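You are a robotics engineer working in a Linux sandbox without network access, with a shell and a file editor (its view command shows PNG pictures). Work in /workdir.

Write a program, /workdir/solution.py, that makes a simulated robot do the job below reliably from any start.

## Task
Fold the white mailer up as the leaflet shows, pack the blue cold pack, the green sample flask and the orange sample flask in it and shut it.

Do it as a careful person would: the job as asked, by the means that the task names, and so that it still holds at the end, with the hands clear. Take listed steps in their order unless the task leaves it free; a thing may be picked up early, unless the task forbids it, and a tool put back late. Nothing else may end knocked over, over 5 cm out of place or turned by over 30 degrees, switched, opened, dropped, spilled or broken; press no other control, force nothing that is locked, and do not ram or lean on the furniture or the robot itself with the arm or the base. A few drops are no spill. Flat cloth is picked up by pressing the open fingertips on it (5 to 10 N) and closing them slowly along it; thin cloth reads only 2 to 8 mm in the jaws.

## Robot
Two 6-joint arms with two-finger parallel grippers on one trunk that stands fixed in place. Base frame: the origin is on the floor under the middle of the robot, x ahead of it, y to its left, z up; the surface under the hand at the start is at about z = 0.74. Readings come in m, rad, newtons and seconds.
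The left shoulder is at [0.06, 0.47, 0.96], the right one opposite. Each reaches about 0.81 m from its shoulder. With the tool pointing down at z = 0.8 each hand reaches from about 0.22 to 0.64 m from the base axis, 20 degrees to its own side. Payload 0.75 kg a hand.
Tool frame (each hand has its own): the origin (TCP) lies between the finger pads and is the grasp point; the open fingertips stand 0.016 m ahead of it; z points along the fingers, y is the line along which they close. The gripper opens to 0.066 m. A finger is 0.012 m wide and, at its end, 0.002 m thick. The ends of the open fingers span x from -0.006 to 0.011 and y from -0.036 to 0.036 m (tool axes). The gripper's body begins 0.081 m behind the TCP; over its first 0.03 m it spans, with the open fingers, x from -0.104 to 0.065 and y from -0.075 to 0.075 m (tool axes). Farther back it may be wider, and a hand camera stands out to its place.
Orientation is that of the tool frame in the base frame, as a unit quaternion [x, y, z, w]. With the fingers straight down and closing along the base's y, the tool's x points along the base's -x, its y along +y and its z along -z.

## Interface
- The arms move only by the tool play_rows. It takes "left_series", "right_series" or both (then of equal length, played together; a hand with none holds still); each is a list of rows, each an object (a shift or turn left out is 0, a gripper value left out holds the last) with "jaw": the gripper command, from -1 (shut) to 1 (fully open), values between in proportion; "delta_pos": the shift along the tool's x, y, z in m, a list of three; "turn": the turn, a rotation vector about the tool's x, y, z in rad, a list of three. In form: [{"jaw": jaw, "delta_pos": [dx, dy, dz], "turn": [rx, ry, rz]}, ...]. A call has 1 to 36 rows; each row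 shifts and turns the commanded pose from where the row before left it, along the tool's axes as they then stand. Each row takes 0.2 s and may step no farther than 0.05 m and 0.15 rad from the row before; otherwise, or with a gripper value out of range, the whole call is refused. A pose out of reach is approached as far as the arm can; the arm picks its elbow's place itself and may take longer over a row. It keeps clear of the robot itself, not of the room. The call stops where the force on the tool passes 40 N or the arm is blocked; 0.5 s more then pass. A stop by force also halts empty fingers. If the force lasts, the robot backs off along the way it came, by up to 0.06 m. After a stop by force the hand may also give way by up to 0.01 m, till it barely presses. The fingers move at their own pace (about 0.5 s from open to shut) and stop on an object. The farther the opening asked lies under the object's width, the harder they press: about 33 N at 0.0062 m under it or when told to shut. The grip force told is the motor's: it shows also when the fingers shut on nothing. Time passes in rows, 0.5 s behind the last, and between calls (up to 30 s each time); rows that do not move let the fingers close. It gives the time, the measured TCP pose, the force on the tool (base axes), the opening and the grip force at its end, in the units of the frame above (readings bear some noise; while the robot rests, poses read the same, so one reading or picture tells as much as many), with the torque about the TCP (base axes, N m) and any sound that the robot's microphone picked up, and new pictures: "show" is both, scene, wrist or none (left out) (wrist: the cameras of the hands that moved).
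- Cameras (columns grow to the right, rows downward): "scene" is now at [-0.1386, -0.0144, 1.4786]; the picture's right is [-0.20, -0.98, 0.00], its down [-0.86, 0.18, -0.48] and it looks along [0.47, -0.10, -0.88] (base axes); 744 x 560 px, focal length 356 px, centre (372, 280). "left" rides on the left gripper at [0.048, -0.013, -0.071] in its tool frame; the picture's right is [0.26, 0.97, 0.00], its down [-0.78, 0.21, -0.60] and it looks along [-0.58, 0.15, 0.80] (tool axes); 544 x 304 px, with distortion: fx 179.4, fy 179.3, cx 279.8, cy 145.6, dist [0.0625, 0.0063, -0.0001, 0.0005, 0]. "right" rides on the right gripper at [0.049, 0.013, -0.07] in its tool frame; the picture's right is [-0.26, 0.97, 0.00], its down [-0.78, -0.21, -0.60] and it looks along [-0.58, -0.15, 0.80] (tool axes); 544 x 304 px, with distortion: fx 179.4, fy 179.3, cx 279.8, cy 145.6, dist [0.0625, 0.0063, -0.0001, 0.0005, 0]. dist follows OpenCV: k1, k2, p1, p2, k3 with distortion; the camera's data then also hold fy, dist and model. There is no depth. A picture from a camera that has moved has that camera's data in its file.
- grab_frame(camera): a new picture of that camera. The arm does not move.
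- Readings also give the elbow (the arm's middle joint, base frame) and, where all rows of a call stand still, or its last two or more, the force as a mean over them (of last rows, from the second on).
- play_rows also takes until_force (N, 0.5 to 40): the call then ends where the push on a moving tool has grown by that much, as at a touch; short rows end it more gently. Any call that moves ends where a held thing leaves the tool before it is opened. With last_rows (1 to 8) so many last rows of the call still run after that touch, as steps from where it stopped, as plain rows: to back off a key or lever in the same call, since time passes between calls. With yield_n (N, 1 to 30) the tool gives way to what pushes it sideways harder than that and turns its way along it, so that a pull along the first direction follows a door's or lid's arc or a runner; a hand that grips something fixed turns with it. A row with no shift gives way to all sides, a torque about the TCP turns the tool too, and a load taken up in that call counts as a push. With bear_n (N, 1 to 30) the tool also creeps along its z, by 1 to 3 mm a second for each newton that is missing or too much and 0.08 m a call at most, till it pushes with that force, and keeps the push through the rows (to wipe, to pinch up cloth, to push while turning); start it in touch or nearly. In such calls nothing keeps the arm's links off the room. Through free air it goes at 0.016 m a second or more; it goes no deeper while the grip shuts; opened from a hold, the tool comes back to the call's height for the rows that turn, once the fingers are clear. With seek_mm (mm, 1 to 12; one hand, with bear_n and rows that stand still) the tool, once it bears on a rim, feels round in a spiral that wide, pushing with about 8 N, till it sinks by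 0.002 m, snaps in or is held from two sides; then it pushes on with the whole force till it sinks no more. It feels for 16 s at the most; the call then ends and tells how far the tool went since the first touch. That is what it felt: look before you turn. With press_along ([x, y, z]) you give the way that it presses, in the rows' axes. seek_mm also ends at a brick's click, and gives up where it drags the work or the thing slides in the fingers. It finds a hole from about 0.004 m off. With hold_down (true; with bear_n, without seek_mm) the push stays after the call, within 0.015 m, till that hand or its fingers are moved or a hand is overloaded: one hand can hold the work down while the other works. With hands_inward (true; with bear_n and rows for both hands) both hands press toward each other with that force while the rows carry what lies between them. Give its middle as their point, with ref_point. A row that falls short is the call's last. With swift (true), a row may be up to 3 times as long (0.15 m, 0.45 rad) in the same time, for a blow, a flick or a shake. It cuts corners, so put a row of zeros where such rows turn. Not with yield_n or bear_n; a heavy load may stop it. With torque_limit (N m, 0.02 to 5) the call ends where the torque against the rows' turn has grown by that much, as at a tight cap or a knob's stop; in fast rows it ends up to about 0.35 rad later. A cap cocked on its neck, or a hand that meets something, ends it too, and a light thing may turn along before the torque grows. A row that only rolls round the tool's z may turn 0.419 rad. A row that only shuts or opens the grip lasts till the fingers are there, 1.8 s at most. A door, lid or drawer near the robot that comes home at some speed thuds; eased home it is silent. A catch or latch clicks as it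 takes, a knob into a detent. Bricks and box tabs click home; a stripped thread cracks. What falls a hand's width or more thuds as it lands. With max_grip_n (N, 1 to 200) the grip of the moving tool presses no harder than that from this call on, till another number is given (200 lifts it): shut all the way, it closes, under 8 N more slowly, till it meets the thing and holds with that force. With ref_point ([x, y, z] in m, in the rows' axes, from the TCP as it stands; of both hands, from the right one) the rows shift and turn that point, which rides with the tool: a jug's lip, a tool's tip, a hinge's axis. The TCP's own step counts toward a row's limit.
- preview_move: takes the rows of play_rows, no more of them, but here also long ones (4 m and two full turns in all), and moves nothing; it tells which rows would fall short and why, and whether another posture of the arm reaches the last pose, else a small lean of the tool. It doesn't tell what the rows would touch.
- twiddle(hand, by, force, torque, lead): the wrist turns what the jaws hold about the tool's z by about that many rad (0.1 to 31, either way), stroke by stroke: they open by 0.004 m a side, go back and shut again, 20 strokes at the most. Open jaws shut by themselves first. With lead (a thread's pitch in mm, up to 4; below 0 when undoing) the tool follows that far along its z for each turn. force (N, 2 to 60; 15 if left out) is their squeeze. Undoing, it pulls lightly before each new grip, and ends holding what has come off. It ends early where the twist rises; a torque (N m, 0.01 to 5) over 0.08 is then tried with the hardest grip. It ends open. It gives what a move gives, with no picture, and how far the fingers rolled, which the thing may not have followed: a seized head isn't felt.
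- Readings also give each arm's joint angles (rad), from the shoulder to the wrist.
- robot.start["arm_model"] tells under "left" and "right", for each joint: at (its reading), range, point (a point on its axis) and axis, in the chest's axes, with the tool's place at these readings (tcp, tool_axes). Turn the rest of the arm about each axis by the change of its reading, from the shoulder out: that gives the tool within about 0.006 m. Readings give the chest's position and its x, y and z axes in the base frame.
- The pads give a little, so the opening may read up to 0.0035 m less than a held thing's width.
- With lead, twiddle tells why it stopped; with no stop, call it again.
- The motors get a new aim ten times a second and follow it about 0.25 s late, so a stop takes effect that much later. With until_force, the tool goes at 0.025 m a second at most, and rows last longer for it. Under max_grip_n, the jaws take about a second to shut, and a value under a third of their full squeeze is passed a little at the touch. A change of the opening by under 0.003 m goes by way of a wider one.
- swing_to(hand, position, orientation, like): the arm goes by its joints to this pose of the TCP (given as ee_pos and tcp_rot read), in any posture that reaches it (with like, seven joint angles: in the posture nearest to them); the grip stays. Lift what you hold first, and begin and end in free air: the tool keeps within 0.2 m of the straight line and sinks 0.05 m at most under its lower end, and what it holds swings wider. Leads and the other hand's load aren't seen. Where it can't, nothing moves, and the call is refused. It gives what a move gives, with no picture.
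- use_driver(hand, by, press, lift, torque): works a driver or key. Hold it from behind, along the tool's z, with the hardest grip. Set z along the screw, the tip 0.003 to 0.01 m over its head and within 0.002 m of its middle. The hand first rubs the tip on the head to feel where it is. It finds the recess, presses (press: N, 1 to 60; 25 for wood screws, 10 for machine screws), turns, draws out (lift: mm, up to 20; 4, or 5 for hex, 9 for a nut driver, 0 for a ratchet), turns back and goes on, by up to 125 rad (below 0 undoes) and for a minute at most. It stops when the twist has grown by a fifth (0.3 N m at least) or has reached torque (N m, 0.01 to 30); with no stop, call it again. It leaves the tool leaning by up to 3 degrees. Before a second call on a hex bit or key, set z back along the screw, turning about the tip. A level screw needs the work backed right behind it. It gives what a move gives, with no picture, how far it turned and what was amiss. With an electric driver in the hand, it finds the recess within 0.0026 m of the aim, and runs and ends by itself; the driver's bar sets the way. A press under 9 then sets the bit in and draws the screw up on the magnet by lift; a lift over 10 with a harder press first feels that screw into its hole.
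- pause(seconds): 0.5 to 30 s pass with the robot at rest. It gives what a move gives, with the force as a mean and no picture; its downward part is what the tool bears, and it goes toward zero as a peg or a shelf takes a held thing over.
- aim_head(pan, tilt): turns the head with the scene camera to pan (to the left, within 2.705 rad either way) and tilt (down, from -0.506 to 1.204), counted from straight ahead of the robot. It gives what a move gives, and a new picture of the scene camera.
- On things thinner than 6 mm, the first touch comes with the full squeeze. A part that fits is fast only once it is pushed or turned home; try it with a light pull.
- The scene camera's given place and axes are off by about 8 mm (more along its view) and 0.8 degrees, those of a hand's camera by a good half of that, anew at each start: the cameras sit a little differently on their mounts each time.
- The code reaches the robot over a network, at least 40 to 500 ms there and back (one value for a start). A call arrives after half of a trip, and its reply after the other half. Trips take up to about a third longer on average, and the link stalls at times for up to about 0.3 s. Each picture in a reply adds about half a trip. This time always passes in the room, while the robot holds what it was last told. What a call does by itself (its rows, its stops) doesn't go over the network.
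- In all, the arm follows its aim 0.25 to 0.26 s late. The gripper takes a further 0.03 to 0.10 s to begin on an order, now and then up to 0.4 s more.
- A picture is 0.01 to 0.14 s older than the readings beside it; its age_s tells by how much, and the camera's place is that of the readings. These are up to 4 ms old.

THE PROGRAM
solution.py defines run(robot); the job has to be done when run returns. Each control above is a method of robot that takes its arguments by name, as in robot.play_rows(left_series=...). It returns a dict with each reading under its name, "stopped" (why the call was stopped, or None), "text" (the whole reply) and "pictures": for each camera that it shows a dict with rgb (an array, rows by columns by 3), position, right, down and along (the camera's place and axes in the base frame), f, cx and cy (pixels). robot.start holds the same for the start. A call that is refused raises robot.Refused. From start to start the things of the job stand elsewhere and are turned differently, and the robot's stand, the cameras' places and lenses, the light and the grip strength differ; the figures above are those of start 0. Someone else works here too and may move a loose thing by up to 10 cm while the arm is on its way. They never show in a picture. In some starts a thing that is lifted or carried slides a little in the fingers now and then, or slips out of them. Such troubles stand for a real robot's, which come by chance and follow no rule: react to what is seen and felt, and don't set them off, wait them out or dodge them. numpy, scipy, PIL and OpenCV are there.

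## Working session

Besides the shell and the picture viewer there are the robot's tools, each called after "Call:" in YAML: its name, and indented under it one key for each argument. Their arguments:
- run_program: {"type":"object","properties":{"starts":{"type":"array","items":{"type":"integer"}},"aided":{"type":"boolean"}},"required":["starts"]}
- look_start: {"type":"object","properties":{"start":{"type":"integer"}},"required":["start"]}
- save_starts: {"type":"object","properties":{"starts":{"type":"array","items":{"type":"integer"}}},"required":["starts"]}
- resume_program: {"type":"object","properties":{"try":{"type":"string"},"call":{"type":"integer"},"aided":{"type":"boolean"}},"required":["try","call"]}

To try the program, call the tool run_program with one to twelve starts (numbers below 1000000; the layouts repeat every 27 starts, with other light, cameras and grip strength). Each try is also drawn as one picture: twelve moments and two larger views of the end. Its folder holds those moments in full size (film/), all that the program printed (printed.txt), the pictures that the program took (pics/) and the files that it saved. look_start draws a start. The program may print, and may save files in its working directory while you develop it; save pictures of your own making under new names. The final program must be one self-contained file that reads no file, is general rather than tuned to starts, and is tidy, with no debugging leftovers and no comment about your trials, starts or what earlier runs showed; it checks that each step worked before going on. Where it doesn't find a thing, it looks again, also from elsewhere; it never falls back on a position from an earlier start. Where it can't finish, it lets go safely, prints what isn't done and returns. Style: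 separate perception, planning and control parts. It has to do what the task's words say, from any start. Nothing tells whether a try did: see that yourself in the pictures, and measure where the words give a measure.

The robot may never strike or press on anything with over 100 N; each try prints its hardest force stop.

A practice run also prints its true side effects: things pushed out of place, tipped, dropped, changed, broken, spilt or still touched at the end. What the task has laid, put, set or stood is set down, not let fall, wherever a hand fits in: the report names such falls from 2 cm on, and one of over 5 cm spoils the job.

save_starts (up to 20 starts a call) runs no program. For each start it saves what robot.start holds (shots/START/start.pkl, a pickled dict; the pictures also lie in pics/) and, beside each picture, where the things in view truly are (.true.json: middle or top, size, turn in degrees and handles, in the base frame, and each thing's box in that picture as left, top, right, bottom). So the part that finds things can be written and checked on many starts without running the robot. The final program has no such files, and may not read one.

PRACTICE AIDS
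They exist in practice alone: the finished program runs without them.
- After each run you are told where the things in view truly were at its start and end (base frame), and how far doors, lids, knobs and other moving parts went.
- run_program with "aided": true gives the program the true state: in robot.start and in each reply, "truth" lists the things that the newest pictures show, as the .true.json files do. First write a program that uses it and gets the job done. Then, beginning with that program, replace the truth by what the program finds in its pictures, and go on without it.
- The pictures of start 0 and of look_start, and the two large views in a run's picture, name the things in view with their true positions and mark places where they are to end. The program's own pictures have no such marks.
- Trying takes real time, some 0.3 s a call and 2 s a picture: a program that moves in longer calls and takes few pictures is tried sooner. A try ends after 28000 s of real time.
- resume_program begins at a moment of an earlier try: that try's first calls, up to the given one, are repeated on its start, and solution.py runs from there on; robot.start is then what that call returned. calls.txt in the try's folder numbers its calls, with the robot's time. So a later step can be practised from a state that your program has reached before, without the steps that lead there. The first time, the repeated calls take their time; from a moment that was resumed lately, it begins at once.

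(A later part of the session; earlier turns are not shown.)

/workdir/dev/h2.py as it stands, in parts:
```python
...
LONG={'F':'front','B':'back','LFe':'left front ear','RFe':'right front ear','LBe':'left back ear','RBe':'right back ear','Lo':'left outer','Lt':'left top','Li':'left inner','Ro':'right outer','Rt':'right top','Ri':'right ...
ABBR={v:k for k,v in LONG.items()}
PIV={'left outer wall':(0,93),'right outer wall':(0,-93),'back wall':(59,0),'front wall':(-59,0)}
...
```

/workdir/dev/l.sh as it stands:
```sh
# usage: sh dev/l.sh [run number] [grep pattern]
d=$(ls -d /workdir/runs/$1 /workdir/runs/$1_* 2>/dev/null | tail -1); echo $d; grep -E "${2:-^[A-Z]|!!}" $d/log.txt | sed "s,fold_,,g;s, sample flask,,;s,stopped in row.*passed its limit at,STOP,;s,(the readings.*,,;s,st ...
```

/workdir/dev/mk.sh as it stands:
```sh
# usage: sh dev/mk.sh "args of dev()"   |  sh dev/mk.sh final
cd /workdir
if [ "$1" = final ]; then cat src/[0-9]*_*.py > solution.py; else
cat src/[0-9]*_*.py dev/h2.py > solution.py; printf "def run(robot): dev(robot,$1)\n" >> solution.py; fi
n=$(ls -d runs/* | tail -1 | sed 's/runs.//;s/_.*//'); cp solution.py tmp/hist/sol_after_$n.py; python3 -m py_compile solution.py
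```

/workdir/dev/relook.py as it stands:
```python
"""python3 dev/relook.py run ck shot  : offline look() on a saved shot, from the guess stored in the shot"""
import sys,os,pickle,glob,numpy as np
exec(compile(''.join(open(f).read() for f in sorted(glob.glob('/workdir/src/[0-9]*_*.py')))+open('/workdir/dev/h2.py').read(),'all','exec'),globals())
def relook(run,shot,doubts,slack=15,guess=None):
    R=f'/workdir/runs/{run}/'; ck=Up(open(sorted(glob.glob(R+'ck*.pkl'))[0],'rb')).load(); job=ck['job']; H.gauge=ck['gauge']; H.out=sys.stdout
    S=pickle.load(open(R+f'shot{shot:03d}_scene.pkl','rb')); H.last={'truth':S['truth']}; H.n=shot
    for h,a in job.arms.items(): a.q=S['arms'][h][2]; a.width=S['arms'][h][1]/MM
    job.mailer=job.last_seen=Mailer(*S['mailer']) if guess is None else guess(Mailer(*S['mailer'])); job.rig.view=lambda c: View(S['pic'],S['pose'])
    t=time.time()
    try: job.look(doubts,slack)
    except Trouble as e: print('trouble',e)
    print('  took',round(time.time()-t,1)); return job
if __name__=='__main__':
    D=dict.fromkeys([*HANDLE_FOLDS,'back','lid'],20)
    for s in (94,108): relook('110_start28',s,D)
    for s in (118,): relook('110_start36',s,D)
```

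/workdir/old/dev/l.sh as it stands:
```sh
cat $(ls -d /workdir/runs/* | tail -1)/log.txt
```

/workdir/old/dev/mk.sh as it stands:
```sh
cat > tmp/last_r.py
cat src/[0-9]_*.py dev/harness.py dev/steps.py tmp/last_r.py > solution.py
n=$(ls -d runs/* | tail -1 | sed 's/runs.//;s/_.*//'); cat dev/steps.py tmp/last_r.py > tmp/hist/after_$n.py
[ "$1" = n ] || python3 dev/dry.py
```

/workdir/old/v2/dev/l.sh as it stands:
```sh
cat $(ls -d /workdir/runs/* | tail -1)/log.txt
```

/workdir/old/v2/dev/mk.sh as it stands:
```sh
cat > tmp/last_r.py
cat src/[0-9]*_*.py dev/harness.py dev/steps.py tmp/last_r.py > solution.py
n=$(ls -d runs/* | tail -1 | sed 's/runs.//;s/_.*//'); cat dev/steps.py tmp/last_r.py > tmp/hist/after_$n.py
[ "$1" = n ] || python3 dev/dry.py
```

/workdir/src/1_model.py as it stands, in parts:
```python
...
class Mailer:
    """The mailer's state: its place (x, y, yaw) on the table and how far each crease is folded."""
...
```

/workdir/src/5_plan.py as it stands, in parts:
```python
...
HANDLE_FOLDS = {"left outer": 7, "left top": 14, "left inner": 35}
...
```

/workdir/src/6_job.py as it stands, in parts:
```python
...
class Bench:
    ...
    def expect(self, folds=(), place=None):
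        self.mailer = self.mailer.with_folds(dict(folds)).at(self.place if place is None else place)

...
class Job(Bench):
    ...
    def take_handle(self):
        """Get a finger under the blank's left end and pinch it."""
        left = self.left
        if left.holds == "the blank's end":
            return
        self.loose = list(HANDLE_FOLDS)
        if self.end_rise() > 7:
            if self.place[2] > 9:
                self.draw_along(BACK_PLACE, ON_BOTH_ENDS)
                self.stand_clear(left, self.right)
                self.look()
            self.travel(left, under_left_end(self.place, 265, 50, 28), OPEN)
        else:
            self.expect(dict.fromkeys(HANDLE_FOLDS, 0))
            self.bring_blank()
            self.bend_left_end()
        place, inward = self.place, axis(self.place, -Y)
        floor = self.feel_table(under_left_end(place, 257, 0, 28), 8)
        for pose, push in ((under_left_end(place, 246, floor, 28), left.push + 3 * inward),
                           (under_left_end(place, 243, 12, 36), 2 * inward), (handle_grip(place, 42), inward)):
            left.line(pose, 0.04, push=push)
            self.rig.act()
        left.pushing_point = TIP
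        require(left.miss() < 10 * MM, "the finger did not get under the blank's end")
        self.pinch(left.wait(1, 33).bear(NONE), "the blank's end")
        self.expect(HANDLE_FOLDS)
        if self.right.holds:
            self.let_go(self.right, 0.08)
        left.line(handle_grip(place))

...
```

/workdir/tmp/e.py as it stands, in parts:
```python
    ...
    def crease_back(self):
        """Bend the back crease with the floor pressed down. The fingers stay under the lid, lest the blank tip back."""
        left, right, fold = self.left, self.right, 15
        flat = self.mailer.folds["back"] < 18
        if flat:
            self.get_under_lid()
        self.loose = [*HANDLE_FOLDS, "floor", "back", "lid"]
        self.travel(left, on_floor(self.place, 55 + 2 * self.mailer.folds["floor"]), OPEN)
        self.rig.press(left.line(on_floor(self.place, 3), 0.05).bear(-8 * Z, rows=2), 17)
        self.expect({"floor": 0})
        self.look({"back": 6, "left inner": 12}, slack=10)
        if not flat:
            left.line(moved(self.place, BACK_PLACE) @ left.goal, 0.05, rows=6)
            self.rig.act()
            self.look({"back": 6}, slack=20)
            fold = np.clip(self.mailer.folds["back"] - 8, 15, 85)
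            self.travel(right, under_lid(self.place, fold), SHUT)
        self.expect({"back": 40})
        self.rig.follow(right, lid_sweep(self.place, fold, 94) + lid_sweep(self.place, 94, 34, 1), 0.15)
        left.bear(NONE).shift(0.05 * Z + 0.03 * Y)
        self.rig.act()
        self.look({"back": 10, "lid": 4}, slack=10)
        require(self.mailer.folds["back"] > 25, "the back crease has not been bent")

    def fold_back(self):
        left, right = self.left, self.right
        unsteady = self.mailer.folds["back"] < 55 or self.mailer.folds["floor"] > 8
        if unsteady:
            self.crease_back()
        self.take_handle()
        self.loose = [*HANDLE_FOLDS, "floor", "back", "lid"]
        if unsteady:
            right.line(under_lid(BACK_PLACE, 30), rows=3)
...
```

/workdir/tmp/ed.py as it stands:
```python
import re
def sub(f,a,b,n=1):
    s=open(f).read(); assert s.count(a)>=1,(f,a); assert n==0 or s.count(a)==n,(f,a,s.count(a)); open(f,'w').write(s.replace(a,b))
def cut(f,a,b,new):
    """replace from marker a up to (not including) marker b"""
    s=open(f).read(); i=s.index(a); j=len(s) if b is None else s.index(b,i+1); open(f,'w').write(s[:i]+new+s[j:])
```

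```bash
cd /workdir; sed -i "s/^def sub(f,a,b,n=1):/def P(f): return f if '\/' in f else f'\/workdir\/src\/{f}.py'\ndef sub(f,a,b,n=1):\n    f=P(f)/; s/^    s=open(f).read(); i=s.index/    f=P(f); s=open(f).read(); i=s.index/" tmp/ed.py; cat >> tmp/e.py <<'E'
sub('6_job','self.loose = list(HANDLE_FOLDS)','self.loose += HANDLE_FOLDS')
sub('6_job','self.expect(HANDLE_FOLDS)','self.expect({**HANDLE_FOLDS, "floor": 0})')
sub('6_job','''        self.loose = [*HANDLE_FOLDS, "floor", "back", "lid"]
        if unsteady:''','''        if unsteady:''')
sub('/workdir/dev/h2.py',"ABBR={v:k for k,v in LONG.items()}","ABBR={v:k for k,v in LONG.items()}; ABBR['floor']='tip'")
E
python3 tmp/e.py; cat > tmp/t4.py <<'E'
__name__='x'
exec(open('/workdir/dev/relook.py').read())
D=dict.fromkeys([*HANDLE_FOLDS,'floor','back','lid'],20)
for s in (107,112): 
    j=relook('112_start39',s,D,guess=lambda m: Mailer((.311,-.209,-2.3),{**HANDLE_FOLDS,'back':36}))
    j=relook('112_start39',s,D,guess=lambda m: Mailer((.303,-.213,-6),{**HANDLE_FOLDS,'back':93,'lid':7}))
    j=relook('112_start39',s,D,guess=lambda m: Mailer((.303,-.213,-6),{'left inner':22,'back':12}))
relook('112_start39',93,D)
relook('112_start28',91,D)
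relook('112_start28',116,D)
E
python3 tmp/t4.py
```

```text
L #107 t0  (325 -212 4.9) err (-15 -1 1.9) Lo=0/nan Lt=1/nan Li=21/21 tip=34/nan B=34/nan lid=-1/nan mis 0.001 |
  took 1.5
L #107 t0  (325 -212 5.0) err (-15 -1 1.9) Lo=0/nan Lt=2/nan Li=19/21 tip=34/nan B=34/nan lid=-1/nan mis 0.08 0.08 0.161 0.001 0.001 |
  took 4.8
L #107 t0  (325 -212 4.9) err (-15 -1 1.9) Lo=1/nan Lt=1/nan Li=21/21 tip=34/nan B=34/nan lid=-1/nan mis 0.001 |
  took 0.8
L #112 t0  (325 -212 4.9) err (-15 -1 1.9) Lo=1/nan Lt=1/1 Li=20/21 tip=34/nan B=34/nan lid=-1/nan mis 0.001 |
  took 0.8
L #112 t0  (325 -212 4.9) err (-14 -1 1.8) Lo=0/nan Lt=1/1 Li=21/21 tip=34/nan B=34/nan lid=-1/nan mis 0.079 0.079 0.165 0.001 0.001 |
  took 4.0
L #112 t0  (325 -212 4.9) err (-15 -1 1.8) Lo=0/nan Lt=1/1 Li=21/21 tip=34/nan B=34/nan lid=-0/nan mis 0.001 |
  took 0.8
L #93 t0  (314 -202 3.1) err (-1 -1 -0.5) Lo=1/0 Lt=3/1 Li=17/20 tip=0/nan B=35/36 lid=3/0 mis 0.001 |
  took 0.8
L #91 t0  (313 -201 2.6) err (-1 -0 -0.7) Lo=-1/-0 Lt=3/1 Li=14/16 tip=1/nan B=37/36 lid=2/0 mis 0.0 |
  took 0.8
L #116 t0  (274 -218 -12.8) err (1 -1 -0.9) Lo=-4/-0 Lt=14/7 Li=32/36 tip=-0/nan B=92/93 lid=-6/-6 mis 0.0 |
  took 0.8
```

```bash
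cd /workdir; python3 dev/dry.py 12 5 | tail -20; sh dev/mk.sh "stop=5,watch=('crease_back',),inject={12:[('take_handle',4,'fold_back')],1:[('crease_back',12)],7:[('overbend_back',3)],9:[('crease_back',13)]}"; python3 -c "import ast;ast.parse(open('/workdir/solution.py').read())"; tail -3 solution.py
```

```text
S ck#0 t0 real 1 step 0: find the flat mailer
S ck#2 t4 real 1 step 1: make room for the folding
I drag the blue cold pack left (413 90 28.0) (415 115 28.0)
I drag the orange sample flask right (542 -462 -80.0) (465 -470 -80.0)
S ck#14 t22 real 2 step 2: take hold of the blank
S ck#38 t56 real 2 step 3: fold up the back wall
S ck#78 t126 real 5 step 4: fold up the front wall
S END ck#91 t150 real 6 -
    if stop: checkpoint(job,stop)
    job.rig.view('scene'); log(f'S END ck#{H.n-1} t{H.t:.0f} real {time.time()-H.t0:.0f}',tstr(H.last))
def run(robot): dev(robot,stop=5,watch=('crease_back',),inject={12:[('take_handle',4,'fold_back')],1:[('crease_back',12)],7:[('overbend_back',3)],9:[('crease_back',13)]})
```

Call:
run_program:
  starts: [39,28,34,36]
  aided: true

```text
start 39: the program ran to its end; ended at 246 s after 143 calls; force stops 0; side effects: none; picture: runs/113_start39/film.png
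truly, at the start (base frame, m): white mailer middle [0.283, -0.229, 0.741], turned -101.0 degrees; blue cold pack middle [0.413, 0.09, 0.748], turned 28.0 degrees; white mailer inside top [0.287, -0.229, 0.743], turned -101.0 degrees; green sample flask middle [0.537, 0.027, 0.749], turned -93.0 degrees; orange sample flask middle [0.542, -0.462, 0.749], turned -80.0 degrees; white mailer left inner wall middle [0.322, -0.02, 0.741], turned to 0.0 degrees (shut 90.0, open 0.0); white mailer left wall top middle [0.315, -0.06, 0.741], turned to 0.0 degrees (shut 90.0, open 0.0); white mailer left outer wall middle [0.307, -0.1, 0.741], turned to -0.0 degrees (shut 90.0, open 0.0); white mailer left front ear middle [0.211, -0.096, 0.741], turned to -0.0 degrees (shut 90.0, open 0.0); white mailer left back ear middle [0.398, -0.132, 0.741], turned to 0.0 degrees (shut 90.0, open 0.0); white mailer front wall middle [0.188, -0.211, 0.741], turned to -0.0 degrees (shut 90.0, open 0.0); white mailer right wall top middle [0.251, -0.397, 0.741], turned to 0.0 degrees (shut 90.0, open 0.0); white mailer right outer wall middle [0.258, -0.357, 0.741], turned to -0.0 degrees (shut 90.0, open 0.0); white mailer right back ear middle [0.355, -0.361, 0.741], turned to 0.0 degrees (shut 90.0, open 0.0); white mailer left lid wing middle [0.491, -0.156, 0.741], turned to 0.0 degrees (shut 90.0, open 0.0); yellow cream spout middle [0.291, 0.262, 0.76], turned -55.0 degrees
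truly, at the end (base frame, m): white mailer middle [0.32, -0.204, 0.742], turned -88.0 degrees; blue cold pack middle [0.418, 0.117, 0.748], turned 28.0 degrees; white mailer inside top [0.324, -0.203, 0.743], turned -88.0 degrees; green sample flask middle [0.537, 0.027, 0.749], turned -93.0 degrees; orange sample flask middle [0.475, -0.467, 0.749], turned -80.0 degrees; white mailer right inner wall middle [0.327, -0.416, 0.742], turned to -0.0 degrees (shut 90.0, open 0.0); white mailer right lid wing middle [0.492, -0.309, 0.816], turned to 0.8 degrees (shut 90.0, open 0.0); yellow cream spout middle [0.291, 0.262, 0.76], turned -55.0 degrees; white mailer right wall top middle [0.325, -0.375, 0.742], turned to -0.0 degrees (shut 90.0, open 0.0); white mailer right back ear middle [0.413, -0.317, 0.762], turned to 0.1 degrees (shut 90.0, open 0.0); white mailer right outer wall middle [0.324, -0.334, 0.742], turned to 0.0 degrees (shut 90.0, open 0.0); milk tank middle [0.515, 0.245, 0.782], turned -90.0 degrees; white mailer right front ear middle [0.229, -0.323, 0.742], turned to 0.5 degrees (shut 90.0, open 0.0); white mailer left inner wall middle [0.314, 0.006, 0.754], turned to 19.1 degrees (shut 90.0, open 0.0); orange float middle [0.325, 0.415, 0.75], turned -90.0 degrees; white mailer lid middle [0.489, -0.198, 0.816], turned to 0.2 degrees (shut 90.0, open 0.0)
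truly, parts that move: white mailer left inner wall turns from 90 (shut) to 0 (open) degrees: 0 at the start, 0 to 46.4 on the way, 19.1 at the end; white mailer left wall top turns from 90 (shut) to 0 (open) degrees: 0 at the start, -0.8 to 12.1 on the way, 0.7 at the end; white mailer left outer wall turns from 90 (shut) to 0 (open) degrees: -0 at the start, -0.4 to 9.5 on the way, -0 at the end; white mailer left front ear turns from 90 (shut) to 0 (open) degrees: -0 at the start, -0 to 1.3 on the way, 1.2 at the end; white mailer left back ear turns from 90 (shut) to 0 (open) degrees: 0 at the start, 0 to 0 on the way, 0 at the end; white mailer front wall turns from 90 (shut) to 0 (open) degrees: -0 at the start, -0 to 2 on the way, 0.9 at the end; white mailer right wall top turns from 90 (shut) to 0 (open) degrees: 0 at the start, 0 to 0 on the way, -0 at the end; white mailer right outer wall turns from 90 (shut) to 0 (open) degrees: -0 at the start, -0 to 0.3 on the way, 0 at the end
FAILED fold up the back wall the right hand cannot reach [ 0.6 -0.3  0.8]

start 28: the program ran to its end; ended at 454 s after 210 calls; force stops 0; side effects: none; picture: runs/113_start28/film.png
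truly, at the start (base frame, m): white mailer middle [0.264, -0.191, 0.741], turned -86.0 degrees; blue cold pack middle [0.332, 0.105, 0.748], turned 13.0 degrees; white mailer inside top [0.268, -0.191, 0.743], turned -86.0 degrees; green sample flask middle [0.582, 0.0, 0.749], turned -74.0 degrees; orange sample flask middle [0.471, -0.399, 0.749], turned -113.0 degrees; white mailer right back ear middle [0.368, -0.3, 0.741], turned to 0.0 degrees (shut 90.0, open 0.0); white mailer right wall top middle [0.277, -0.362, 0.741], turned to 0.0 degrees (shut 90.0, open 0.0); white mailer right outer wall middle [0.274, -0.322, 0.741], turned to -0.0 degrees (shut 90.0, open 0.0); white mailer right inner wall middle [0.28, -0.402, 0.741], turned to 0.0 degrees (shut 90.0, open 0.0); white mailer right lid wing middle [0.463, -0.286, 0.741], turned to 0.0 degrees (shut 90.0, open 0.0); white mailer left inner wall middle [0.248, 0.02, 0.741], turned to 0.0 degrees (shut 90.0, open 0.0); white mailer left wall top middle [0.251, -0.02, 0.741], turned to 0.0 degrees (shut 90.0, open 0.0); white mailer back wall middle [0.36, -0.184, 0.741], turned to -0.0 degrees (shut 90.0, open 0.0); white mailer left outer wall middle [0.254, -0.06, 0.741], turned to -0.0 degrees (shut 90.0, open 0.0); white mailer left back ear middle [0.35, -0.068, 0.741], turned to 0.0 degrees (shut 90.0, open 0.0); white mailer lid middle [0.455, -0.176, 0.741], turned to -0.0 degrees (shut 90.0, open 0.0)
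truly, at the end (base frame, m): white mailer middle [0.303, -0.213, 0.742], turned -97.0 degrees; blue cold pack middle [0.414, 0.116, 0.748], turned 14.0 degrees; white mailer inside top [0.307, -0.214, 0.743], turned -97.0 degrees; green sample flask middle [0.582, 0.0, 0.749], turned -74.0 degrees; orange sample flask middle [0.471, -0.47, 0.749], turned -114.0 degrees; white mailer right lid wing middle [0.47, -0.346, 0.786], turned to 0.6 degrees (shut 90.0, open 0.0); yellow cream spout middle [0.291, 0.262, 0.76], turned -55.0 degrees; white mailer right back ear middle [0.38, -0.341, 0.754], turned to 0.2 degrees (shut 90.0, open 0.0); white mailer right inner wall middle [0.275, -0.424, 0.742], turned to -0.0 degrees (shut 90.0, open 0.0); white mailer right wall top middle [0.28, -0.384, 0.742], turned to -0.0 degrees (shut 90.0, open 0.0); white mailer right outer wall middle [0.286, -0.343, 0.742], turned to 0.0 degrees (shut 90.0, open 0.0); milk tank middle [0.515, 0.245, 0.782], turned -90.0 degrees; white mailer lid middle [0.485, -0.237, 0.786], turned to -2.0 degrees (shut 90.0, open 0.0); white mailer left inner wall middle [0.33, -0.005, 0.753], turned to 16.7 degrees (shut 90.0, open 0.0); white mailer back wall middle [0.396, -0.226, 0.755], turned to 20.4 degrees (shut 90.0, open 0.0); orange float middle [0.325, 0.415, 0.75], turned -90.0 degrees
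truly, parts that move: white mailer right back ear turns from 90 (shut) to 0 (open) degrees: 0 at the start, 0 to 0.3 on the way, 0.2 at the end; white mailer right wall top turns from 90 (shut) to 0 (open) degrees: 0 at the start, -0.2 to 0 on the way, -0 at the end; white mailer right outer wall turns from 90 (shut) to 0 (open) degrees: -0 at the start, -0 to 0.2 on the way, 0 at the end; white mailer right inner wall turns from 90 (shut) to 0 (open) degrees: 0 at the start, 0 to 0 on the way, -0 at the end; white mailer right lid wing turns from 90 (shut) to 0 (open) degrees: 0 at the start, 0 to 5.2 on the way, 0.6 at the end; white mailer left inner wall turns from 90 (shut) to 0 (open) degrees: 0 at the start, -0.4 to 37.5 on the way, 16.7 at the end; white mailer left wall top turns from 90 (shut) to 0 (open) degrees: 0 at the start, -0.3 to 10.4 on the way, 0.6 at the end; white mailer back wall turns from 90 (shut) to 0 (open) degrees: -0 at the start, -0.7 to 84.9 on the way, 20.4 at the end
FAILED fold up the back wall the back crease has not been bent

start 34: the program ran to its end; ended at 340 s after 197 calls; force stops 0; side effects: sample box front is still touched; picture: runs/113_start34/film.png
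truly, at the start (base frame, m): white mailer middle [0.264, -0.211, 0.741], turned -109.0 degrees; blue cold pack middle [0.339, 0.108, 0.748], turned 8.0 degrees; white mailer inside top [0.268, -0.212, 0.743], turned -109.0 degrees; green sample flask middle [0.528, -0.074, 0.749], turned -98.0 degrees; orange sample flask middle [0.515, -0.454, 0.749], turned -75.0 degrees; white mailer left inner wall middle [0.332, -0.01, 0.741], turned to 0.0 degrees (shut 90.0, open 0.0); white mailer left wall top middle [0.319, -0.048, 0.741], turned to 0.0 degrees (shut 90.0, open 0.0); white mailer left outer wall middle [0.306, -0.087, 0.741], turned to -0.0 degrees (shut 90.0, open 0.0); white mailer left front ear middle [0.211, -0.07, 0.741], turned to -0.0 degrees (shut 90.0, open 0.0); white mailer left back ear middle [0.392, -0.131, 0.741], turned to 0.0 degrees (shut 90.0, open 0.0); white mailer right back ear middle [0.318, -0.352, 0.741], turned to 0.0 degrees (shut 90.0, open 0.0); white mailer right outer wall middle [0.223, -0.335, 0.741], turned to -0.0 degrees (shut 90.0, open 0.0); white mailer right wall top middle [0.21, -0.374, 0.741], turned to 0.0 degrees (shut 90.0, open 0.0); white mailer front wall middle [0.173, -0.18, 0.741], turned to -0.0 degrees (shut 90.0, open 0.0); white mailer right inner wall middle [0.197, -0.412, 0.741], turned to 0.0 degrees (shut 90.0, open 0.0); white mailer right lid wing middle [0.411, -0.376, 0.741], turned to 0.0 degrees (shut 90.0, open 0.0)
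truly, at the end (base frame, m): white mailer middle [0.352, -0.196, 0.742], turned -92.0 degrees; blue cold pack middle [0.417, 0.109, 0.748], turned 9.0 degrees; white mailer inside top [0.356, -0.196, 0.743], turned -92.0 degrees; green sample flask middle [0.528, 0.042, 0.749], turned -97.0 degrees; orange sample flask middle [0.463, -0.476, 0.749], turned -75.0 degrees; white mailer right front ear middle [0.289, -0.31, 0.778], turned to 0.5 degrees (shut 90.0, open 0.0); white mailer front wall middle [0.293, -0.193, 0.779], turned to 90.2 degrees (shut 90.0, open 0.0); white mailer left inner wall middle [0.359, 0.014, 0.755], turned to 21.0 degrees (shut 90.0, open 0.0); white mailer right outer wall middle [0.348, -0.327, 0.742], turned to 0.4 degrees (shut 90.0, open 0.0); white mailer left wall top middle [0.358, -0.024, 0.742], turned to 0.5 degrees (shut 90.0, open 0.0); white mailer back wall middle [0.414, -0.198, 0.779], turned to 85.9 degrees (shut 90.0, open 0.0); white mailer right back ear middle [0.42, -0.312, 0.777], turned to -23.9 degrees (shut 90.0, open 0.0); white mailer left outer wall middle [0.357, -0.065, 0.742], turned to 0.3 degrees (shut 90.0, open 0.0); white mailer right lid wing middle [0.421, -0.308, 0.873], turned to -0.1 degrees (shut 90.0, open 0.0); white mailer left front ear middle [0.298, -0.077, 0.778], turned to 0.9 degrees (shut 90.0, open 0.0); white mailer left back ear middle [0.428, -0.084, 0.777], turned to -23.9 degrees (shut 90.0, open 0.0)
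truly, parts that move: white mailer left inner wall turns from 90 (shut) to 0 (open) degrees: 0 at the start, -0.6 to 48.8 on the way, 21 at the end; white mailer left wall top turns from 90 (shut) to 0 (open) degrees: 0 at the start, -1.5 to 12.6 on the way, 0.5 at the end; white mailer left outer wall turns from 90 (shut) to 0 (open) degrees: -0 at the start, -2.1 to 9 on the way, 0.3 at the end; white mailer left front ear turns from 90 (shut) to 0 (open) degrees: -0 at the start, -0 to 1.6 on the way, 0.9 at the end; white mailer left back ear turns from 90 (shut) to 0 (open) degrees: 0 at the start, -64.2 to 0.6 on the way, -23.9 at the end; white mailer right back ear turns from 90 (shut) to 0 (open) degrees: 0 at the start, -64.2 to 0.7 on the way, -23.9 at the end; white mailer right outer wall turns from 90 (shut) to 0 (open) degrees: -0 at the start, -0.7 to 0.6 on the way, 0.4 at the end; white mailer right wall top turns from 90 (shut) to 0 (open) degrees: 0 at the start, -0.2 to 0 on the way, -0.2 at the end

start 36: the program ran to its end; ended at 301 s after 164 calls; force stops 0; side effects: sample box front is still touched; picture: runs/113_start36/film.png
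truly, at the start (base frame, m): white mailer middle [0.305, -0.212, 0.741], turned -81.0 degrees; blue cold pack middle [0.386, 0.087, 0.748], turned -21.0 degrees; white mailer inside top [0.309, -0.211, 0.743], turned -81.0 degrees; green sample flask middle [0.511, 0.047, 0.749], turned -105.0 degrees; orange sample flask middle [0.444, -0.449, 0.749], turned -114.0 degrees; white mailer right outer wall middle [0.325, -0.341, 0.741], turned to -0.0 degrees (shut 90.0, open 0.0); white mailer right back ear middle [0.417, -0.312, 0.741], turned to 0.0 degrees (shut 90.0, open 0.0); white mailer right wall top middle [0.331, -0.381, 0.741], turned to 0.0 degrees (shut 90.0, open 0.0); white mailer right inner wall middle [0.337, -0.421, 0.741], turned to 0.0 degrees (shut 90.0, open 0.0); white mailer back wall middle [0.401, -0.197, 0.741], turned to -0.0 degrees (shut 90.0, open 0.0); white mailer right front ear middle [0.229, -0.341, 0.741], turned to -0.0 degrees (shut 90.0, open 0.0); white mailer right lid wing middle [0.511, -0.291, 0.741], turned to 0.0 degrees (shut 90.0, open 0.0); white mailer front wall middle [0.21, -0.226, 0.741], turned to -0.0 degrees (shut 90.0, open 0.0); white mailer lid middle [0.494, -0.182, 0.741], turned to -0.0 degrees (shut 90.0, open 0.0); white mailer left inner wall middle [0.273, -0.002, 0.741], turned to 0.0 degrees (shut 90.0, open 0.0); white mailer left wall top middle [0.279, -0.042, 0.741], turned to 0.0 degrees (shut 90.0, open 0.0)
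truly, at the end (base frame, m): white mailer middle [0.301, -0.212, 0.751], turned -99.0 degrees; blue cold pack middle [0.413, 0.117, 0.748], turned -21.0 degrees; white mailer inside top [0.305, -0.212, 0.752], turned -99.0 degrees; green sample flask middle [0.511, 0.047, 0.749], turned -105.0 degrees; orange sample flask middle [0.444, -0.449, 0.749], turned -114.0 degrees; white mailer right lid wing middle [0.467, -0.35, 0.777], turned to 0.7 degrees (shut 90.0, open 0.0); yellow cream spout middle [0.291, 0.262, 0.76], turned -55.0 degrees; white mailer right back ear middle [0.374, -0.342, 0.752], turned to 0.1 degrees (shut 90.0, open 0.0); white mailer right inner wall middle [0.267, -0.421, 0.751], turned to 0.0 degrees (shut 90.0, open 0.0); white mailer right wall top middle [0.273, -0.381, 0.751], turned to -0.1 degrees (shut 90.0, open 0.0); white mailer right outer wall middle [0.28, -0.341, 0.751], turned to 0.1 degrees (shut 90.0, open 0.0); milk tank middle [0.515, 0.245, 0.782], turned -90.0 degrees; white mailer left inner wall middle [0.337, -0.005, 0.764], turned to 20.2 degrees (shut 90.0, open 0.0); white mailer right front ear middle [0.19, -0.311, 0.766], turned to 0.6 degrees (shut 90.0, open 0.0); white mailer lid middle [0.485, -0.242, 0.777], turned to -2.1 degrees (shut 90.0, open 0.0); white mailer back wall middle [0.394, -0.227, 0.752], turned to 25.2 degrees (shut 90.0, open 0.0)
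truly, parts that move: white mailer right outer wall turns from 90 (shut) to 0 (open) degrees: -0 at the start, -0 to 0.2 on the way, 0.1 at the end; white mailer right back ear turns from 90 (shut) to 0 (open) degrees: 0 at the start, 0 to 0.1 on the way, 0.1 at the end; white mailer right wall top turns from 90 (shut) to 0 (open) degrees: 0 at the start, -0.1 to 0.1 on the way, -0.1 at the end; white mailer right inner wall turns from 90 (shut) to 0 (open) degrees: 0 at the start, 0 to 0.1 on the way, 0 at the end; white mailer back wall turns from 90 (shut) to 0 (open) degrees: -0 at the start, -1.1 to 90.3 on the way, 25.2 at the end; white mailer right front ear turns from 90 (shut) to 0 (open) degrees: -0 at the start, -0 to 0.9 on the way, 0.6 at the end; white mailer right lid wing turns from 90 (shut) to 0 (open) degrees: 0 at the start, 0 to 4.7 on the way, 0.7 at the end; white mailer front wall turns from 90 (shut) to 0 (open) degrees: -0 at the start, -0 to 1.7 on the way, -0 at the end
FAILED fold up the back wall the back wall does not stay up
```

```bash
cd /workdir; for s in 39 28; do echo == $s; awk '/INJECTED/,/step 4/' runs/113_start$s/log.txt | cut -c1-175 | grep -v 'stand_clear\|rest>' | head -60; done
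```

```text
== 39
T #96 INJECTED fold_back>take_handle
L #101 t172  (313 -202 2.4) err (-0 -1 -0.4) Lo=2/nan Lt=1/nan Li=17/19 tip=-0/nan B=37/nan lid=1/1 mis 0.001 |
 #102 crease_back>travel L11 [-17 54 50] e[-1 0 -2] F[-5 12 4] w65.8 (314 -201 2.6) B=37 Li=19
 #103 fold_back>crease_back L8 [-14 54 5] e[2 -2 4] F[-3 3 13] w65.8 (314 -203 2.8) B=36 Li=19
 #104 fold_back>crease_back L1 [-14 54 5] e[2 -2 4] F[-2 5 15] w65.8 (314 -203 2.8) B=36 Li=19
L #105 t180 fold_back>crease_back (314 -204 2.6) err (-0 -1 -0.2) B=36/36 Li=17/19 mis 0.001 |
 #106 fold_back>crease_back L6 [-15 50 5] e[4 1 4] F[-5 10 19] w65.8 (314 -203 2.8) B=36 Li=19
L #107 t182 fold_back>crease_back (314 -204 2.3) err (-0 -1 -0.4) B=36/36 mis 0.001 |
T #107 TROUBLE fold_back>crease_back>travel: the right hand cannot reach [ 0.6 -0.3  0.8]
L #112 t190  (313 -202 2.0) err (-1 -1 0.2) Lo=2/nan Lt=1/nan Li=17/19 tip=-0/nan B=35/nan lid=2/0 mis 0.0 |
 #113 crease_back>travel L11 [-17 55 51] e[-1 1 -1] F[-6 12 4] w65.8 (313 -201 2.2) B=36 Li=19
 #114 fold_back>crease_back L8 [-14 55 5] e[3 -1 4] F[-4 9 14] w65.8 (315 -203 2.6) B=35 Li=19
 #115 fold_back>crease_back L1 [-14 55 5] e[3 -1 4] F[-3 7 17] w65.8 (315 -203 2.6) B=35 Li=19
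L #116 t198 fold_back>crease_back (314 -204 2.2) err (-1 -2 -0.3) B=35/35 Li=16/19 mis 0.001 |
 #117 fold_back>crease_back L6 [-14 51 5] e[6 1 4] F[-5 8 18] w65.8 (314 -203 2.4) B=35 Li=19
L #118 t201 fold_back>crease_back (314 -204 2.1) err (-0 -1 -0.3) B=35/35 mis 0.001 |
T #118 TROUBLE fold_back>crease_back>travel: the right hand cannot reach [ 0.6 -0.3  0.8]
L #123 t210  (314 -203 1.8) err (-0 -1 0.0) Lo=1/nan Lt=1/nan Li=17/19 tip=-0/nan B=35/nan lid=1/0 mis 0.0 |
 #124 crease_back>travel L11 [-17 55 49] e[-1 1 -3] F[-6 13 3] w65.8 (314 -202 2.0) B=35 Li=19
 #125 fold_back>crease_back L8 [-16 54 5] e[1 -2 4] F[-3 8 14] w65.8 (315 -204 2.2) B=34 Li=19
L #126 t216 fold_back>crease_back (315 -205 2.0) err (-0 -1 -0.2) B=34/34 Li=15/19 mis 0.001 |
 #127 fold_back>crease_back L6 [-16 51 5] e[4 0 4] F[-3 7 13] w65.8 (315 -204 2.2) B=34 Li=19
L #128 t219 fold_back>crease_back (315 -206 1.8) err (-0 -1 -0.4) B=34/34 mis 0.001 |
T #128 TROUBLE fold_back>crease_back>travel: the right hand cannot reach [ 0.6 -0.3  0.8]
L #133 t227  (314 -204 1.6) err (-0 -1 -0.2) Lo=2/nan Lt=1/nan Li=16/19 tip=-0/nan B=34/nan lid=1/0 mis 0.0 |
 #134 crease_back>travel L11 [-16 55 49] e[0 1 -3] F[-5 12 3] w65.8 (314 -203 1.8) B=34 Li=19
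 #135 fold_back>crease_back L8 [-16 54 5] e[1 -2 4] F[-4 4 13] w65.8 (315 -205 2.0) B=34 Li=19
 #136 fold_back>crease_back L1 [-16 54 5] e[1 -2 4] F[-2 5 16] w65.8 (315 -205 2.0) B=34 Li=19
L #137 t235 fold_back>crease_back (315 -206 1.7) err (-1 -1 -0.3) B=34/34 Li=16/19 mis 0.001 |
 #138 fold_back>crease_back L6 [-16 52 5] e[5 0 4] F[-4 5 16] w65.8 (315 -205 1.6) B=34 Li=19
L #139 t238 fold_back>crease_back (314 -206 1.5) err (-1 -1 -0.1) B=34/34 mis 0.001 |
T #139 TROUBLE fold_back>crease_back>travel: the right hand cannot reach [ 0.6 -0.3  0.8]
T FAILED fold up the back wall the right hand cannot reach [ 0.6 -0.3  0.8]
== 28
T #90 INJECTED fold_back>crease_back
L #95 t190  (182 -171 -34.5) err (-0 0 -0.8) Lo=1/nan Lt=3/1 Li=13/16 tip=0/nan B=34/34 lid=3/0 mis 0.128 0.121 0.129 0.149 0.149 0.0 0.0 0.0 0.0 0.0 0.0 |
 #96 crease_back>travel L13 [-11 68 61] e[5 13 8] F[-3 9 3] w65.9 (182 -171 -34.2) B=34 LBe=-2 Li=16 !! left hand out of reach, approached as far as the arm can: row 12 (row 1
 #97 crease_back>travel L1 [-11 68 61] e[5 13 8] F[-2 9 4] w65.9 (182 -171 -34.2) B=34 LBe=-2 Li=16 !! left hand out of reach, approached as far as the arm can: row 1 (row 1: 
 #98 fold_back>crease_back L8 [-10 67 61] e[6 12 60] F[-3 9 4] w65.9 (182 -171 -34.2) B=34 LBe=-2 Li=16 !! left hand out of reach, approached as far as the arm can: row 1 (row
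 #99 fold_back>crease_back L7 [-10 67 61] e[6 12 60] F[-2 8 4] w65.9 (182 -171 -34.2) B=34 LBe=-2 Li=16 !! left hand out of reach, approached as far as the arm can: row 1 (row
 #100 fold_back>crease_back L6 [-10 67 61] e[6 12 60] F[-3 7 3] w65.5 (182 -171 -34.2) B=34 LBe=-2 Li=16 !! left hand out of reach, approached as far as the arm can: row 1 (ro
 #101 fold_back>crease_back L5 [-10 67 61] e[6 12 60] F[-2 6 5] w65.5 (182 -171 -34.2) B=34 LBe=-2 Li=16 !! left hand out of reach, approached as far as the arm can: row 1 (ro
 #102 fold_back>crease_back L4 [-10 67 61] e[6 12 60] F[-1 6 3] w65.5 (182 -171 -34.2) B=34 LBe=-2 Li=16 !! left hand out of reach, approached as far as the arm can: row 1 (ro
 #103 fold_back>crease_back L3 [-10 67 61] e[6 12 60] F[-1 6 3] w65.5 (182 -171 -34.2) B=34 LBe=-2 Li=16 !! left hand out of reach, approached as far as the arm can: row 1 (ro
 #104 fold_back>crease_back L2 [-10 67 61] e[6 12 60] F[-2 6 4] w65.5 (182 -171 -34.2) B=34 LBe=-2 Li=16 !! left hand out of reach, approached as far as the arm can: row 1 (ro
 #105 fold_back>crease_back L1 [-10 67 61] e[6 12 60] F[-2 6 3] w65.5 (182 -171 -34.2) B=34 LBe=-2 Li=16 !! left hand out of reach, approached as far as the arm can: row 1 (ro
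 #106 fold_back>crease_back L1 [-10 67 61] e[6 12 60] F[-1 5 3] w65.5 (182 -171 -34.2) B=34 LBe=-2 Li=16 !! left hand out of reach, approached as far as the arm can: row 1 (ro
 #107 fold_back>crease_back L1 [-10 67 61] e[6 12 60] F[-1 4 3] w65.5 (182 -171 -34.2) B=34 LBe=-2 Li=16 !! left hand out of reach, approached as far as the arm can: row 1 (ro
 #108 fold_back>crease_back L1 [-10 67 61] e[6 12 60] F[-1 5 3] w65.5 (182 -171 -34.2) B=34 LBe=-2 Li=16 !! left hand out of reach, approached as far as the arm can: row 1 (ro
L #109 t225 fold_back>crease_back (182 -171 -34.5) err (-0 -0 -0.2) B=34/34 Li=13/16 mis 0.0 |
 #110 fold_back>crease_back L10 [-10 66 61] e[-94 -8 60] F[-1 4 3] w65.5 (182 -171 -34.2) B=34 LBe=-2 Li=16 !! left hand out of reach, approached as far as the arm can: row 1 
 #111 fold_back>crease_back L9 [-10 66 61] e[-94 -8 60] F[0 4 2] w65.5 (182 -171 -34.2) B=34 LBe=-2 Li=16 !! left hand out of reach, approached as far as the arm can: row 1 (r
 #112 fold_back>crease_back L8 [-10 66 61] e[-94 -8 60] F[0 3 3] w65.5 (182 -171 -34.2) B=34 LBe=-2 Li=16 !! left hand out of reach, approached as far as the arm can: row 1 (r
 #113 fold_back>crease_back L7 [-10 66 60] e[-94 -8 59] F[0 4 3] w65.5 (182 -171 -34.2) B=34 LBe=-2 Li=16 !! left hand out of reach, approached as far as the arm can: row 1 (r
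 #114 fold_back>crease_back L6 [-10 66 60] e[-94 -8 59] F[0 4 2] w65.5 (182 -171 -34.2) B=34 LBe=-2 Li=16 !! left hand out of reach, approached as far as the arm can: row 1 (r
 #115 fold_back>crease_back L5 [-10 66 60] e[-94 -8 59] F[0 4 3] w65.4 (182 -171 -34.2) B=34 LBe=-2 Li=16 !! left hand out of reach, approached as far as the arm can: row 1 (r
 #116 fold_back>crease_back L4 [-10 66 60] e[-94 -8 59] F[-1 4 2] w65.4 (182 -171 -34.2) B=34 LBe=-2 Li=16 !! left hand out of reach, approached as far as the arm can: row 1 (
 #117 fold_back>crease_back L3 [-10 66 60] e[-94 -8 59] F[0 4 2] w65.5 (182 -171 -34.2) B=34 LBe=-2 Li=16 !! left hand out of reach, approached as far as the arm can: row 1 (r
 #118 fold_back>crease_back L2 [-10 66 60] e[-94 -8 59] F[-1 4 3] w65.5 (182 -171 -34.2) B=34 LBe=-2 Li=16 !! left hand out of reach, approached as far as the arm can: row 1 (
 #119 fold_back>crease_back L1 [-3 78 19] e[-87 4 18] F[-5 12 6] w66.1 (182 -171 -34.2) B=34 LBe=-2 Li=16
L #120 t239 fold_back>crease_back (181 -171 -34.4) err (-1 -0 -0.2) B=34/34 mis 0.0 |
 #121 crease_back>travel R18 [262 -47 97] e[-1 4 2] F[4 0 4] w0.0 (183 -171 -33.8) tilt 9 B=30 LBe=-2 Li=16
 #122 fold_back>crease_back R6 [211 -47 166] e[0 0 0] F[5 -2 -6] w0.0 (182 -171 -33.5) B=30 LBe=-2 Li=16
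 #123 fold_back>crease_back R6 [131 -41 195] e[0 0 -1] F[6 -2 -5] w0.0 (182 -171 -33.5) B=30 LBe=-2 Li=16
 #124 fold_back>crease_back R6 [54 -32 167] e[0 -1 -3] F[-5 -2 2] w0.0 (182 -171 -33.5) B=30 LBe=-2 Li=16
 #125 fold_back>crease_back R18 [249 -49 122] e[-1 1 0] F[-4 2 4] w0.0 (182 -171 -33.5) tilt 2 B=30 LBe=-2 Li=16
 #126 fold_back>crease_back L5 [0 77 19] e[-68 -21 -32] F[-4 8 5] w66.1 (182 -171 -33.5) tilt 2 B=30 LBe=-2 Li=16 !! left hand out of reach, approached as far as the arm can: 
 #127 fold_back>crease_back L4 [0 77 19] e[-68 -21 -32] F[-2 7 6] w66.1 (182 -171 -33.5) tilt 2 B=30 LBe=-2 Li=16 !! left hand out of reach, approached as far as the arm can: 
 #128 fold_back>crease_back L3 [61 101 34] e[-4 4 -17] F[7 -11 -6] w66.1 (185 -171 -34.2) B=29 LBe=-2 Li=16
L #129 t262 fold_back>crease_back (185 -171 -34.5) err (-0 -1 -0.2) B=29/29 lid=1/-1 mis 0.0 |
  route take_handle>travel left legs 2 lack 0 ends [25, 31] 0.2s
 #130 take_handle>travel L11 [-4 237 56] e[-4 1 -9] F[7 -10 -5] w66.1 
 #131 take_handle>feel_table L2 [-3 227 17] e[-3 -1 -4] F[-6 7 4] w66.1 
 #132 take_handle>feel_table L1 [0 229 17] e[0 1 -4] F[4 -5 -5] w66.1 
 #133 take_handle>feel_table L1 [-1 229 20] e[-1 1 -1] F[1 -1 -6] w66.1 
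 #134 take_handle>feel_table L2 [0 229 16] e[0 1 1] F[-6 7 5] w65.6 
 #135 take_handle>feel_table L1 [-1 229 15] e[-1 1 0] F[-4 4 8] w65.1 
 #136 fold_back>take_handle L2 [0 222 16] e[0 5 0] F[-2 9 4] w66.1 
 #137 fold_back>take_handle L2 [-4 204 34] e[-4 -12 3] F[8 -7 -6] w66.1 
 #138 fold_back>take_handle L2 [0 204 41] e[0 -6 5] F[0 -2 4] w66.1 
 #139 take_handle>pinch L4 [0 209 39] e[0 -1 3] F[-2 0 4] w2.2 
 #140 fold_back>slide_by_handle L8 [22 210 45] e[-1 -3 4] F[2 -2 3] w2.5 R8 [367 115 102] e[-4 0 -6] F[-12 0 5] w0.0 
L #141 t281 fold_back>slide_by_handle (288 -226 -7.2) err (-2 -0 -0.3) Lo=4/-0 Lt=10/8 Li=31/37 mis 0.0 | B=23
 #142 fold_back>travel R3 [270 -47 69] e[-3 1 -6] F[12 -1 -7] w0.0 
 #143 fold_back L1 [6 222 41] e[-3 3 0] F[0 0 4] w3.6 
 #144 fold_back R6 [218 -43 159] e[1 1 -3] F[13 -1 -5] w0.0 
 #145 fold_back R6 [123 -40 194] e[-1 -2 -2] F[11 -1 -5] w0.0 
 #146 fold_back R6 [40 -28 153] e[0 -1 0] F[10 0 -4] w0.0 
L #147 t291 fold_back (289 -224 -7.1) err (-2 1 -0.1) B=57/23 lid=7/-2 mis 0.002 | Lo=-0 Lt=6
 #148 fold_back>overbend_back R11 [9 -16 44] e[0 -1 -1] F[7 6 -5] w0.0 
 #149 fold_back>overbend_back R4 [-3 -17 39] e[-12 -2 -6] F[2 1 3] w0.0 
 #150 fold_back>overbend_back R4 [-18 -19 31] e[-27 -4 -14] F[1 1 3] w0.0 
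 #151 fold_back>overbend_back R4 [-33 -23 22] e[-42 -8 -23] F[1 0 2] w0.0 
 #152 fold_back>overbend_back R9 [80 -17 62] e[1 -2 -2] F[-10 -5 2] w0.0 
```

```bash
cd /workdir; for s in 36; do echo == $s; awk '/INJECTED/,/step 4/' runs/113_start$s/log.txt | cut -c1-175 | grep -v 'stand_clear\|rest>' | head -80; done; sh dev/l.sh 113_start34 '^T|S END'
```

```text
== 36
T #89 INJECTED fold_back>crease_back
L #94 t170  (312 -200 2.7) err (-1 -0 0.5) Lo=1/nan Lt=2/nan Li=18/20 tip=-0/nan B=37/nan lid=0/1 mis 0.0 |
 #95 crease_back>travel L11 [-18 54 50] e[-1 0 -3] F[-6 14 2] w66.2 (313 -199 2.2) B=37 Li=20
 #96 fold_back>crease_back L8 [-16 54 6] e[2 -3 5] F[-1 4 15] w65.8 (314 -201 2.3) B=36 Li=20
L #97 t176 fold_back>crease_back (313 -202 2.8) err (-1 -1 0.5) B=36/36 Li=18/20 mis 0.0 |
 #98 fold_back>crease_back L6 [-16 50 6] e[4 0 5] F[-5 8 16] w66.0 (314 -204 1.4) B=35 Li=20
L #99 t179 fold_back>crease_back (313 -205 1.7) err (-1 -1 0.3) B=35/35 mis 0.0 |
T #99 TROUBLE fold_back>crease_back>travel: the right hand cannot reach [ 0.6 -0.3  0.8]
L #104 t188  (313 -204 1.6) err (-1 -1 0.5) Lo=1/nan Lt=1/nan Li=19/20 tip=-0/nan B=35/nan lid=0/0 mis 0.0 |
 #105 crease_back>travel L11 [-20 55 51] e[-3 1 -2] F[-6 13 4] w66.0 (313 -203 1.2) B=35 Li=20
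 #106 fold_back>crease_back L8 [-14 55 6] e[4 -1 5] F[-3 6 15] w65.7 (314 -205 1.2) B=34 Li=20
L #107 t195 fold_back>crease_back (314 -206 1.9) err (-0 -1 0.6) B=35/34 Li=18/20 mis 0.0 |
 #108 fold_back>crease_back L6 [-14 50 6] e[7 -2 5] F[-4 8 14] w65.7 (314 -205 1.4) B=34 Li=20
L #109 t198 fold_back>crease_back (314 -206 1.7) err (-1 -1 0.4) B=35/34 mis 0.0 |
T #109 TROUBLE fold_back>crease_back>travel: the right hand cannot reach [ 0.6 -0.3  0.8]
L #114 t207  (313 -205 1.7) err (-1 -0 0.5) Lo=1/nan Lt=0/nan Li=19/20 tip=0/nan B=35/nan lid=-0/0 mis 0.0 |
 #115 crease_back>travel L11 [-19 56 49] e[-2 2 -4] F[-4 14 4] w65.8 (314 -205 1.2) B=34 Li=20
 #116 fold_back>crease_back L8 [-14 55 6] e[5 -3 5] F[-2 3 15] w65.8 (316 -208 1.6) B=34 Li=20
L #117 t214 fold_back>crease_back (315 -209 1.9) err (-1 -0 0.3) B=35/34 Li=19/20 mis 0.0 |
 #118 fold_back>crease_back L6 [-15 53 6] e[8 -2 5] F[-4 6 14] w65.9 (315 -208 0.9) B=34 Li=20
L #119 t217 fold_back>crease_back (314 -209 1.3) err (-0 -1 0.4) B=34/34 mis 0.0 |
T #119 TROUBLE fold_back>crease_back>travel: the right hand cannot reach [ 0.6 -0.3  0.8]
L #124 t225  (314 -207 1.2) err (-0 -0 0.1) Lo=1/nan Lt=-0/nan Li=19/20 tip=-0/nan B=34/nan lid=1/0 mis 0.0 |
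 #125 crease_back>travel L11 [-18 55 49] e[-1 1 -3] F[-6 13 3] w65.8 (315 -207 0.7) B=33 Li=20
 #126 fold_back>crease_back L8 [-11 56 6] e[7 -1 5] F[-6 10 16] w66.0 (316 -209 1.0) B=33 Li=20
L #127 t232 fold_back>crease_back (315 -210 1.3) err (-1 -1 0.5) B=33/33 Li=19/20 mis 0.0 |
 #128 fold_back>crease_back L6 [-12 54 6] e[10 -1 5] F[-3 4 12] w65.6 (315 -208 0.3) B=33 Li=20
L #129 t235 fold_back>crease_back (314 -209 0.7) err (-1 -1 0.4) B=33/33 mis 0.0 |
 #130 crease_back>travel R17 [266 -45 88] e[0 1 -4] F[-14 0 5] w0.0 (315 -208 0.2) B=21 Li=20 lid=-2
 #131 fold_back>crease_back R6 [214 -40 159] e[0 2 -5] F[17 1 -5] w0.0 (315 -208 0.1) B=25 Li=20 lid=-2
 #132 fold_back>crease_back R6 [132 -37 192] e[-1 1 -3] F[11 1 -3] w0.0 (315 -208 0.1) B=25 Li=20 lid=-2
 #133 fold_back>crease_back R6 [55 -29 168] e[1 1 -2] F[10 2 -4] w0.0 (315 -208 0.1) B=25 Li=20 lid=-2
 #134 fold_back>crease_back R18 [251 -43 121] e[1 1 -1] F[-16 0 5] w0.0 (315 -208 0.1) B=25 Li=20 lid=-2
 #135 fold_back>crease_back L3 [-17 83 46] e[3 2 -5] F[6 -13 -5] w65.9 (312 -205 0.0) B=26 Li=20 lid=-2
L #136 t252 fold_back>crease_back (311 -206 0.3) err (-1 -0 0.3) B=26/26 lid=-1/-2 mis 0.0 |
  route take_handle>travel left legs 2 lack 1 ends [33, 29] 0.2s
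 #137 take_handle>travel L14 [1 236 65] e[1 0 0] F[6 -6 -6] w65.9 
 #138 take_handle>feel_table L2 [0 230 22] e[0 2 1] F[-6 6 4] w65.9 
 #139 take_handle>feel_table L2 [-1 229 16] e[-1 1 1] F[-6 10 14] w66.0 
 #140 take_handle>feel_table L1 [0 227 16] e[0 -1 1] F[-4 7 3] w65.9 
 #141 take_handle>feel_table L1 [0 226 15] e[0 -2 0] F[-3 5 5] w65.7 
 #142 take_handle>feel_table L1 [0 226 15] e[0 -2 0] F[-3 3 8] w65.7 
 #143 fold_back>take_handle L2 [1 223 15] e[1 6 0] F[-10 23 19] w66.2 
 #144 fold_back>take_handle L2 [-2 210 31] e[-2 -6 0] F[6 -9 -6] w66.1 
 #145 fold_back>take_handle L2 [-1 207 38] e[-1 -3 2] F[1 -2 3] w66.1 
 #146 take_handle>pinch L4 [0 209 37] e[0 -1 1] F[0 0 3] w1.7 
 #147 fold_back>slide_by_handle L5 [17 196 42] e[3 -1 1] F[-7 7 4] w1.7 R5 [244 -81 102] e[1 1 -6] F[14 -1 -6] w0.0 
L #148 t269 fold_back>slide_by_handle (303 -209 -8.6) err (-2 -0 0.3) Lo=7/2 Lt=14/8 Li=34/38 mis 0.0 |
 #149 fold_back>travel R4 [275 -47 62] e[-1 2 -2] F[10 0 -7] w0.0 
 #150 fold_back L1 [-6 205 38] e[3 3 -3] F[-4 4 6] w1.8 
 #151 fold_back R6 [221 -42 155] e[-2 2 -2] F[12 -1 -5] w0.0 
 #152 fold_back R6 [129 -37 195] e[2 1 -1] F[10 1 -5] w0.0 
 #153 fold_back R6 [40 -26 153] e[0 1 0] F[8 1 -5] w0.0 
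L #154 t278 fold_back (299 -205 -10.3) err (-2 0 0.7) B=64/24 lid=5/-2 mis 0.004 | Lo=-0 Lt=8 Li=41
 #155 fold_back>overbend_back R11 [11 -15 44] e[2 0 -1] F[6 4 -4] w0.0 
 #156 fold_back>overbend_back R4 [-3 -16 40] e[-12 -1 -5] F[2 1 2] w0.0 
 #157 fold_back>overbend_back R4 [-19 -20 31] e[-28 -5 -14] F[0 -2 3] w0.0 
 #158 fold_back>overbend_back R4 [-34 -23 21] e[-43 -8 -24] F[1 1 2] w0.0 
 #159 fold_back>overbend_back R9 [82 -16 64] e[3 -1 0] F[-9 -5 3] w0.0 
L #160 t289 fold_back (298 -205 -10.5) err (-2 -0 0.4) B=22/24 lid=1/-2 LBe=0/0 RBe=1/0 mis 0.028 0.0 | Lo=-0 Lt=8 Li=41
T #160 TROUBLE fold_back: the back wall does not stay up
T FAILED fold up the back wall the back wall does not stay up
/workdir/runs/113_start34
T #79 TROUBLE take_handle>bend_left_end: the blank's end has slipped off the finger
T #149 INJECTED back>overbend_back
S END ck#196 t340 real 515 (352 -191 -1.1) F=90 B=86 LBe=-24 Li=21 lid=-4
```

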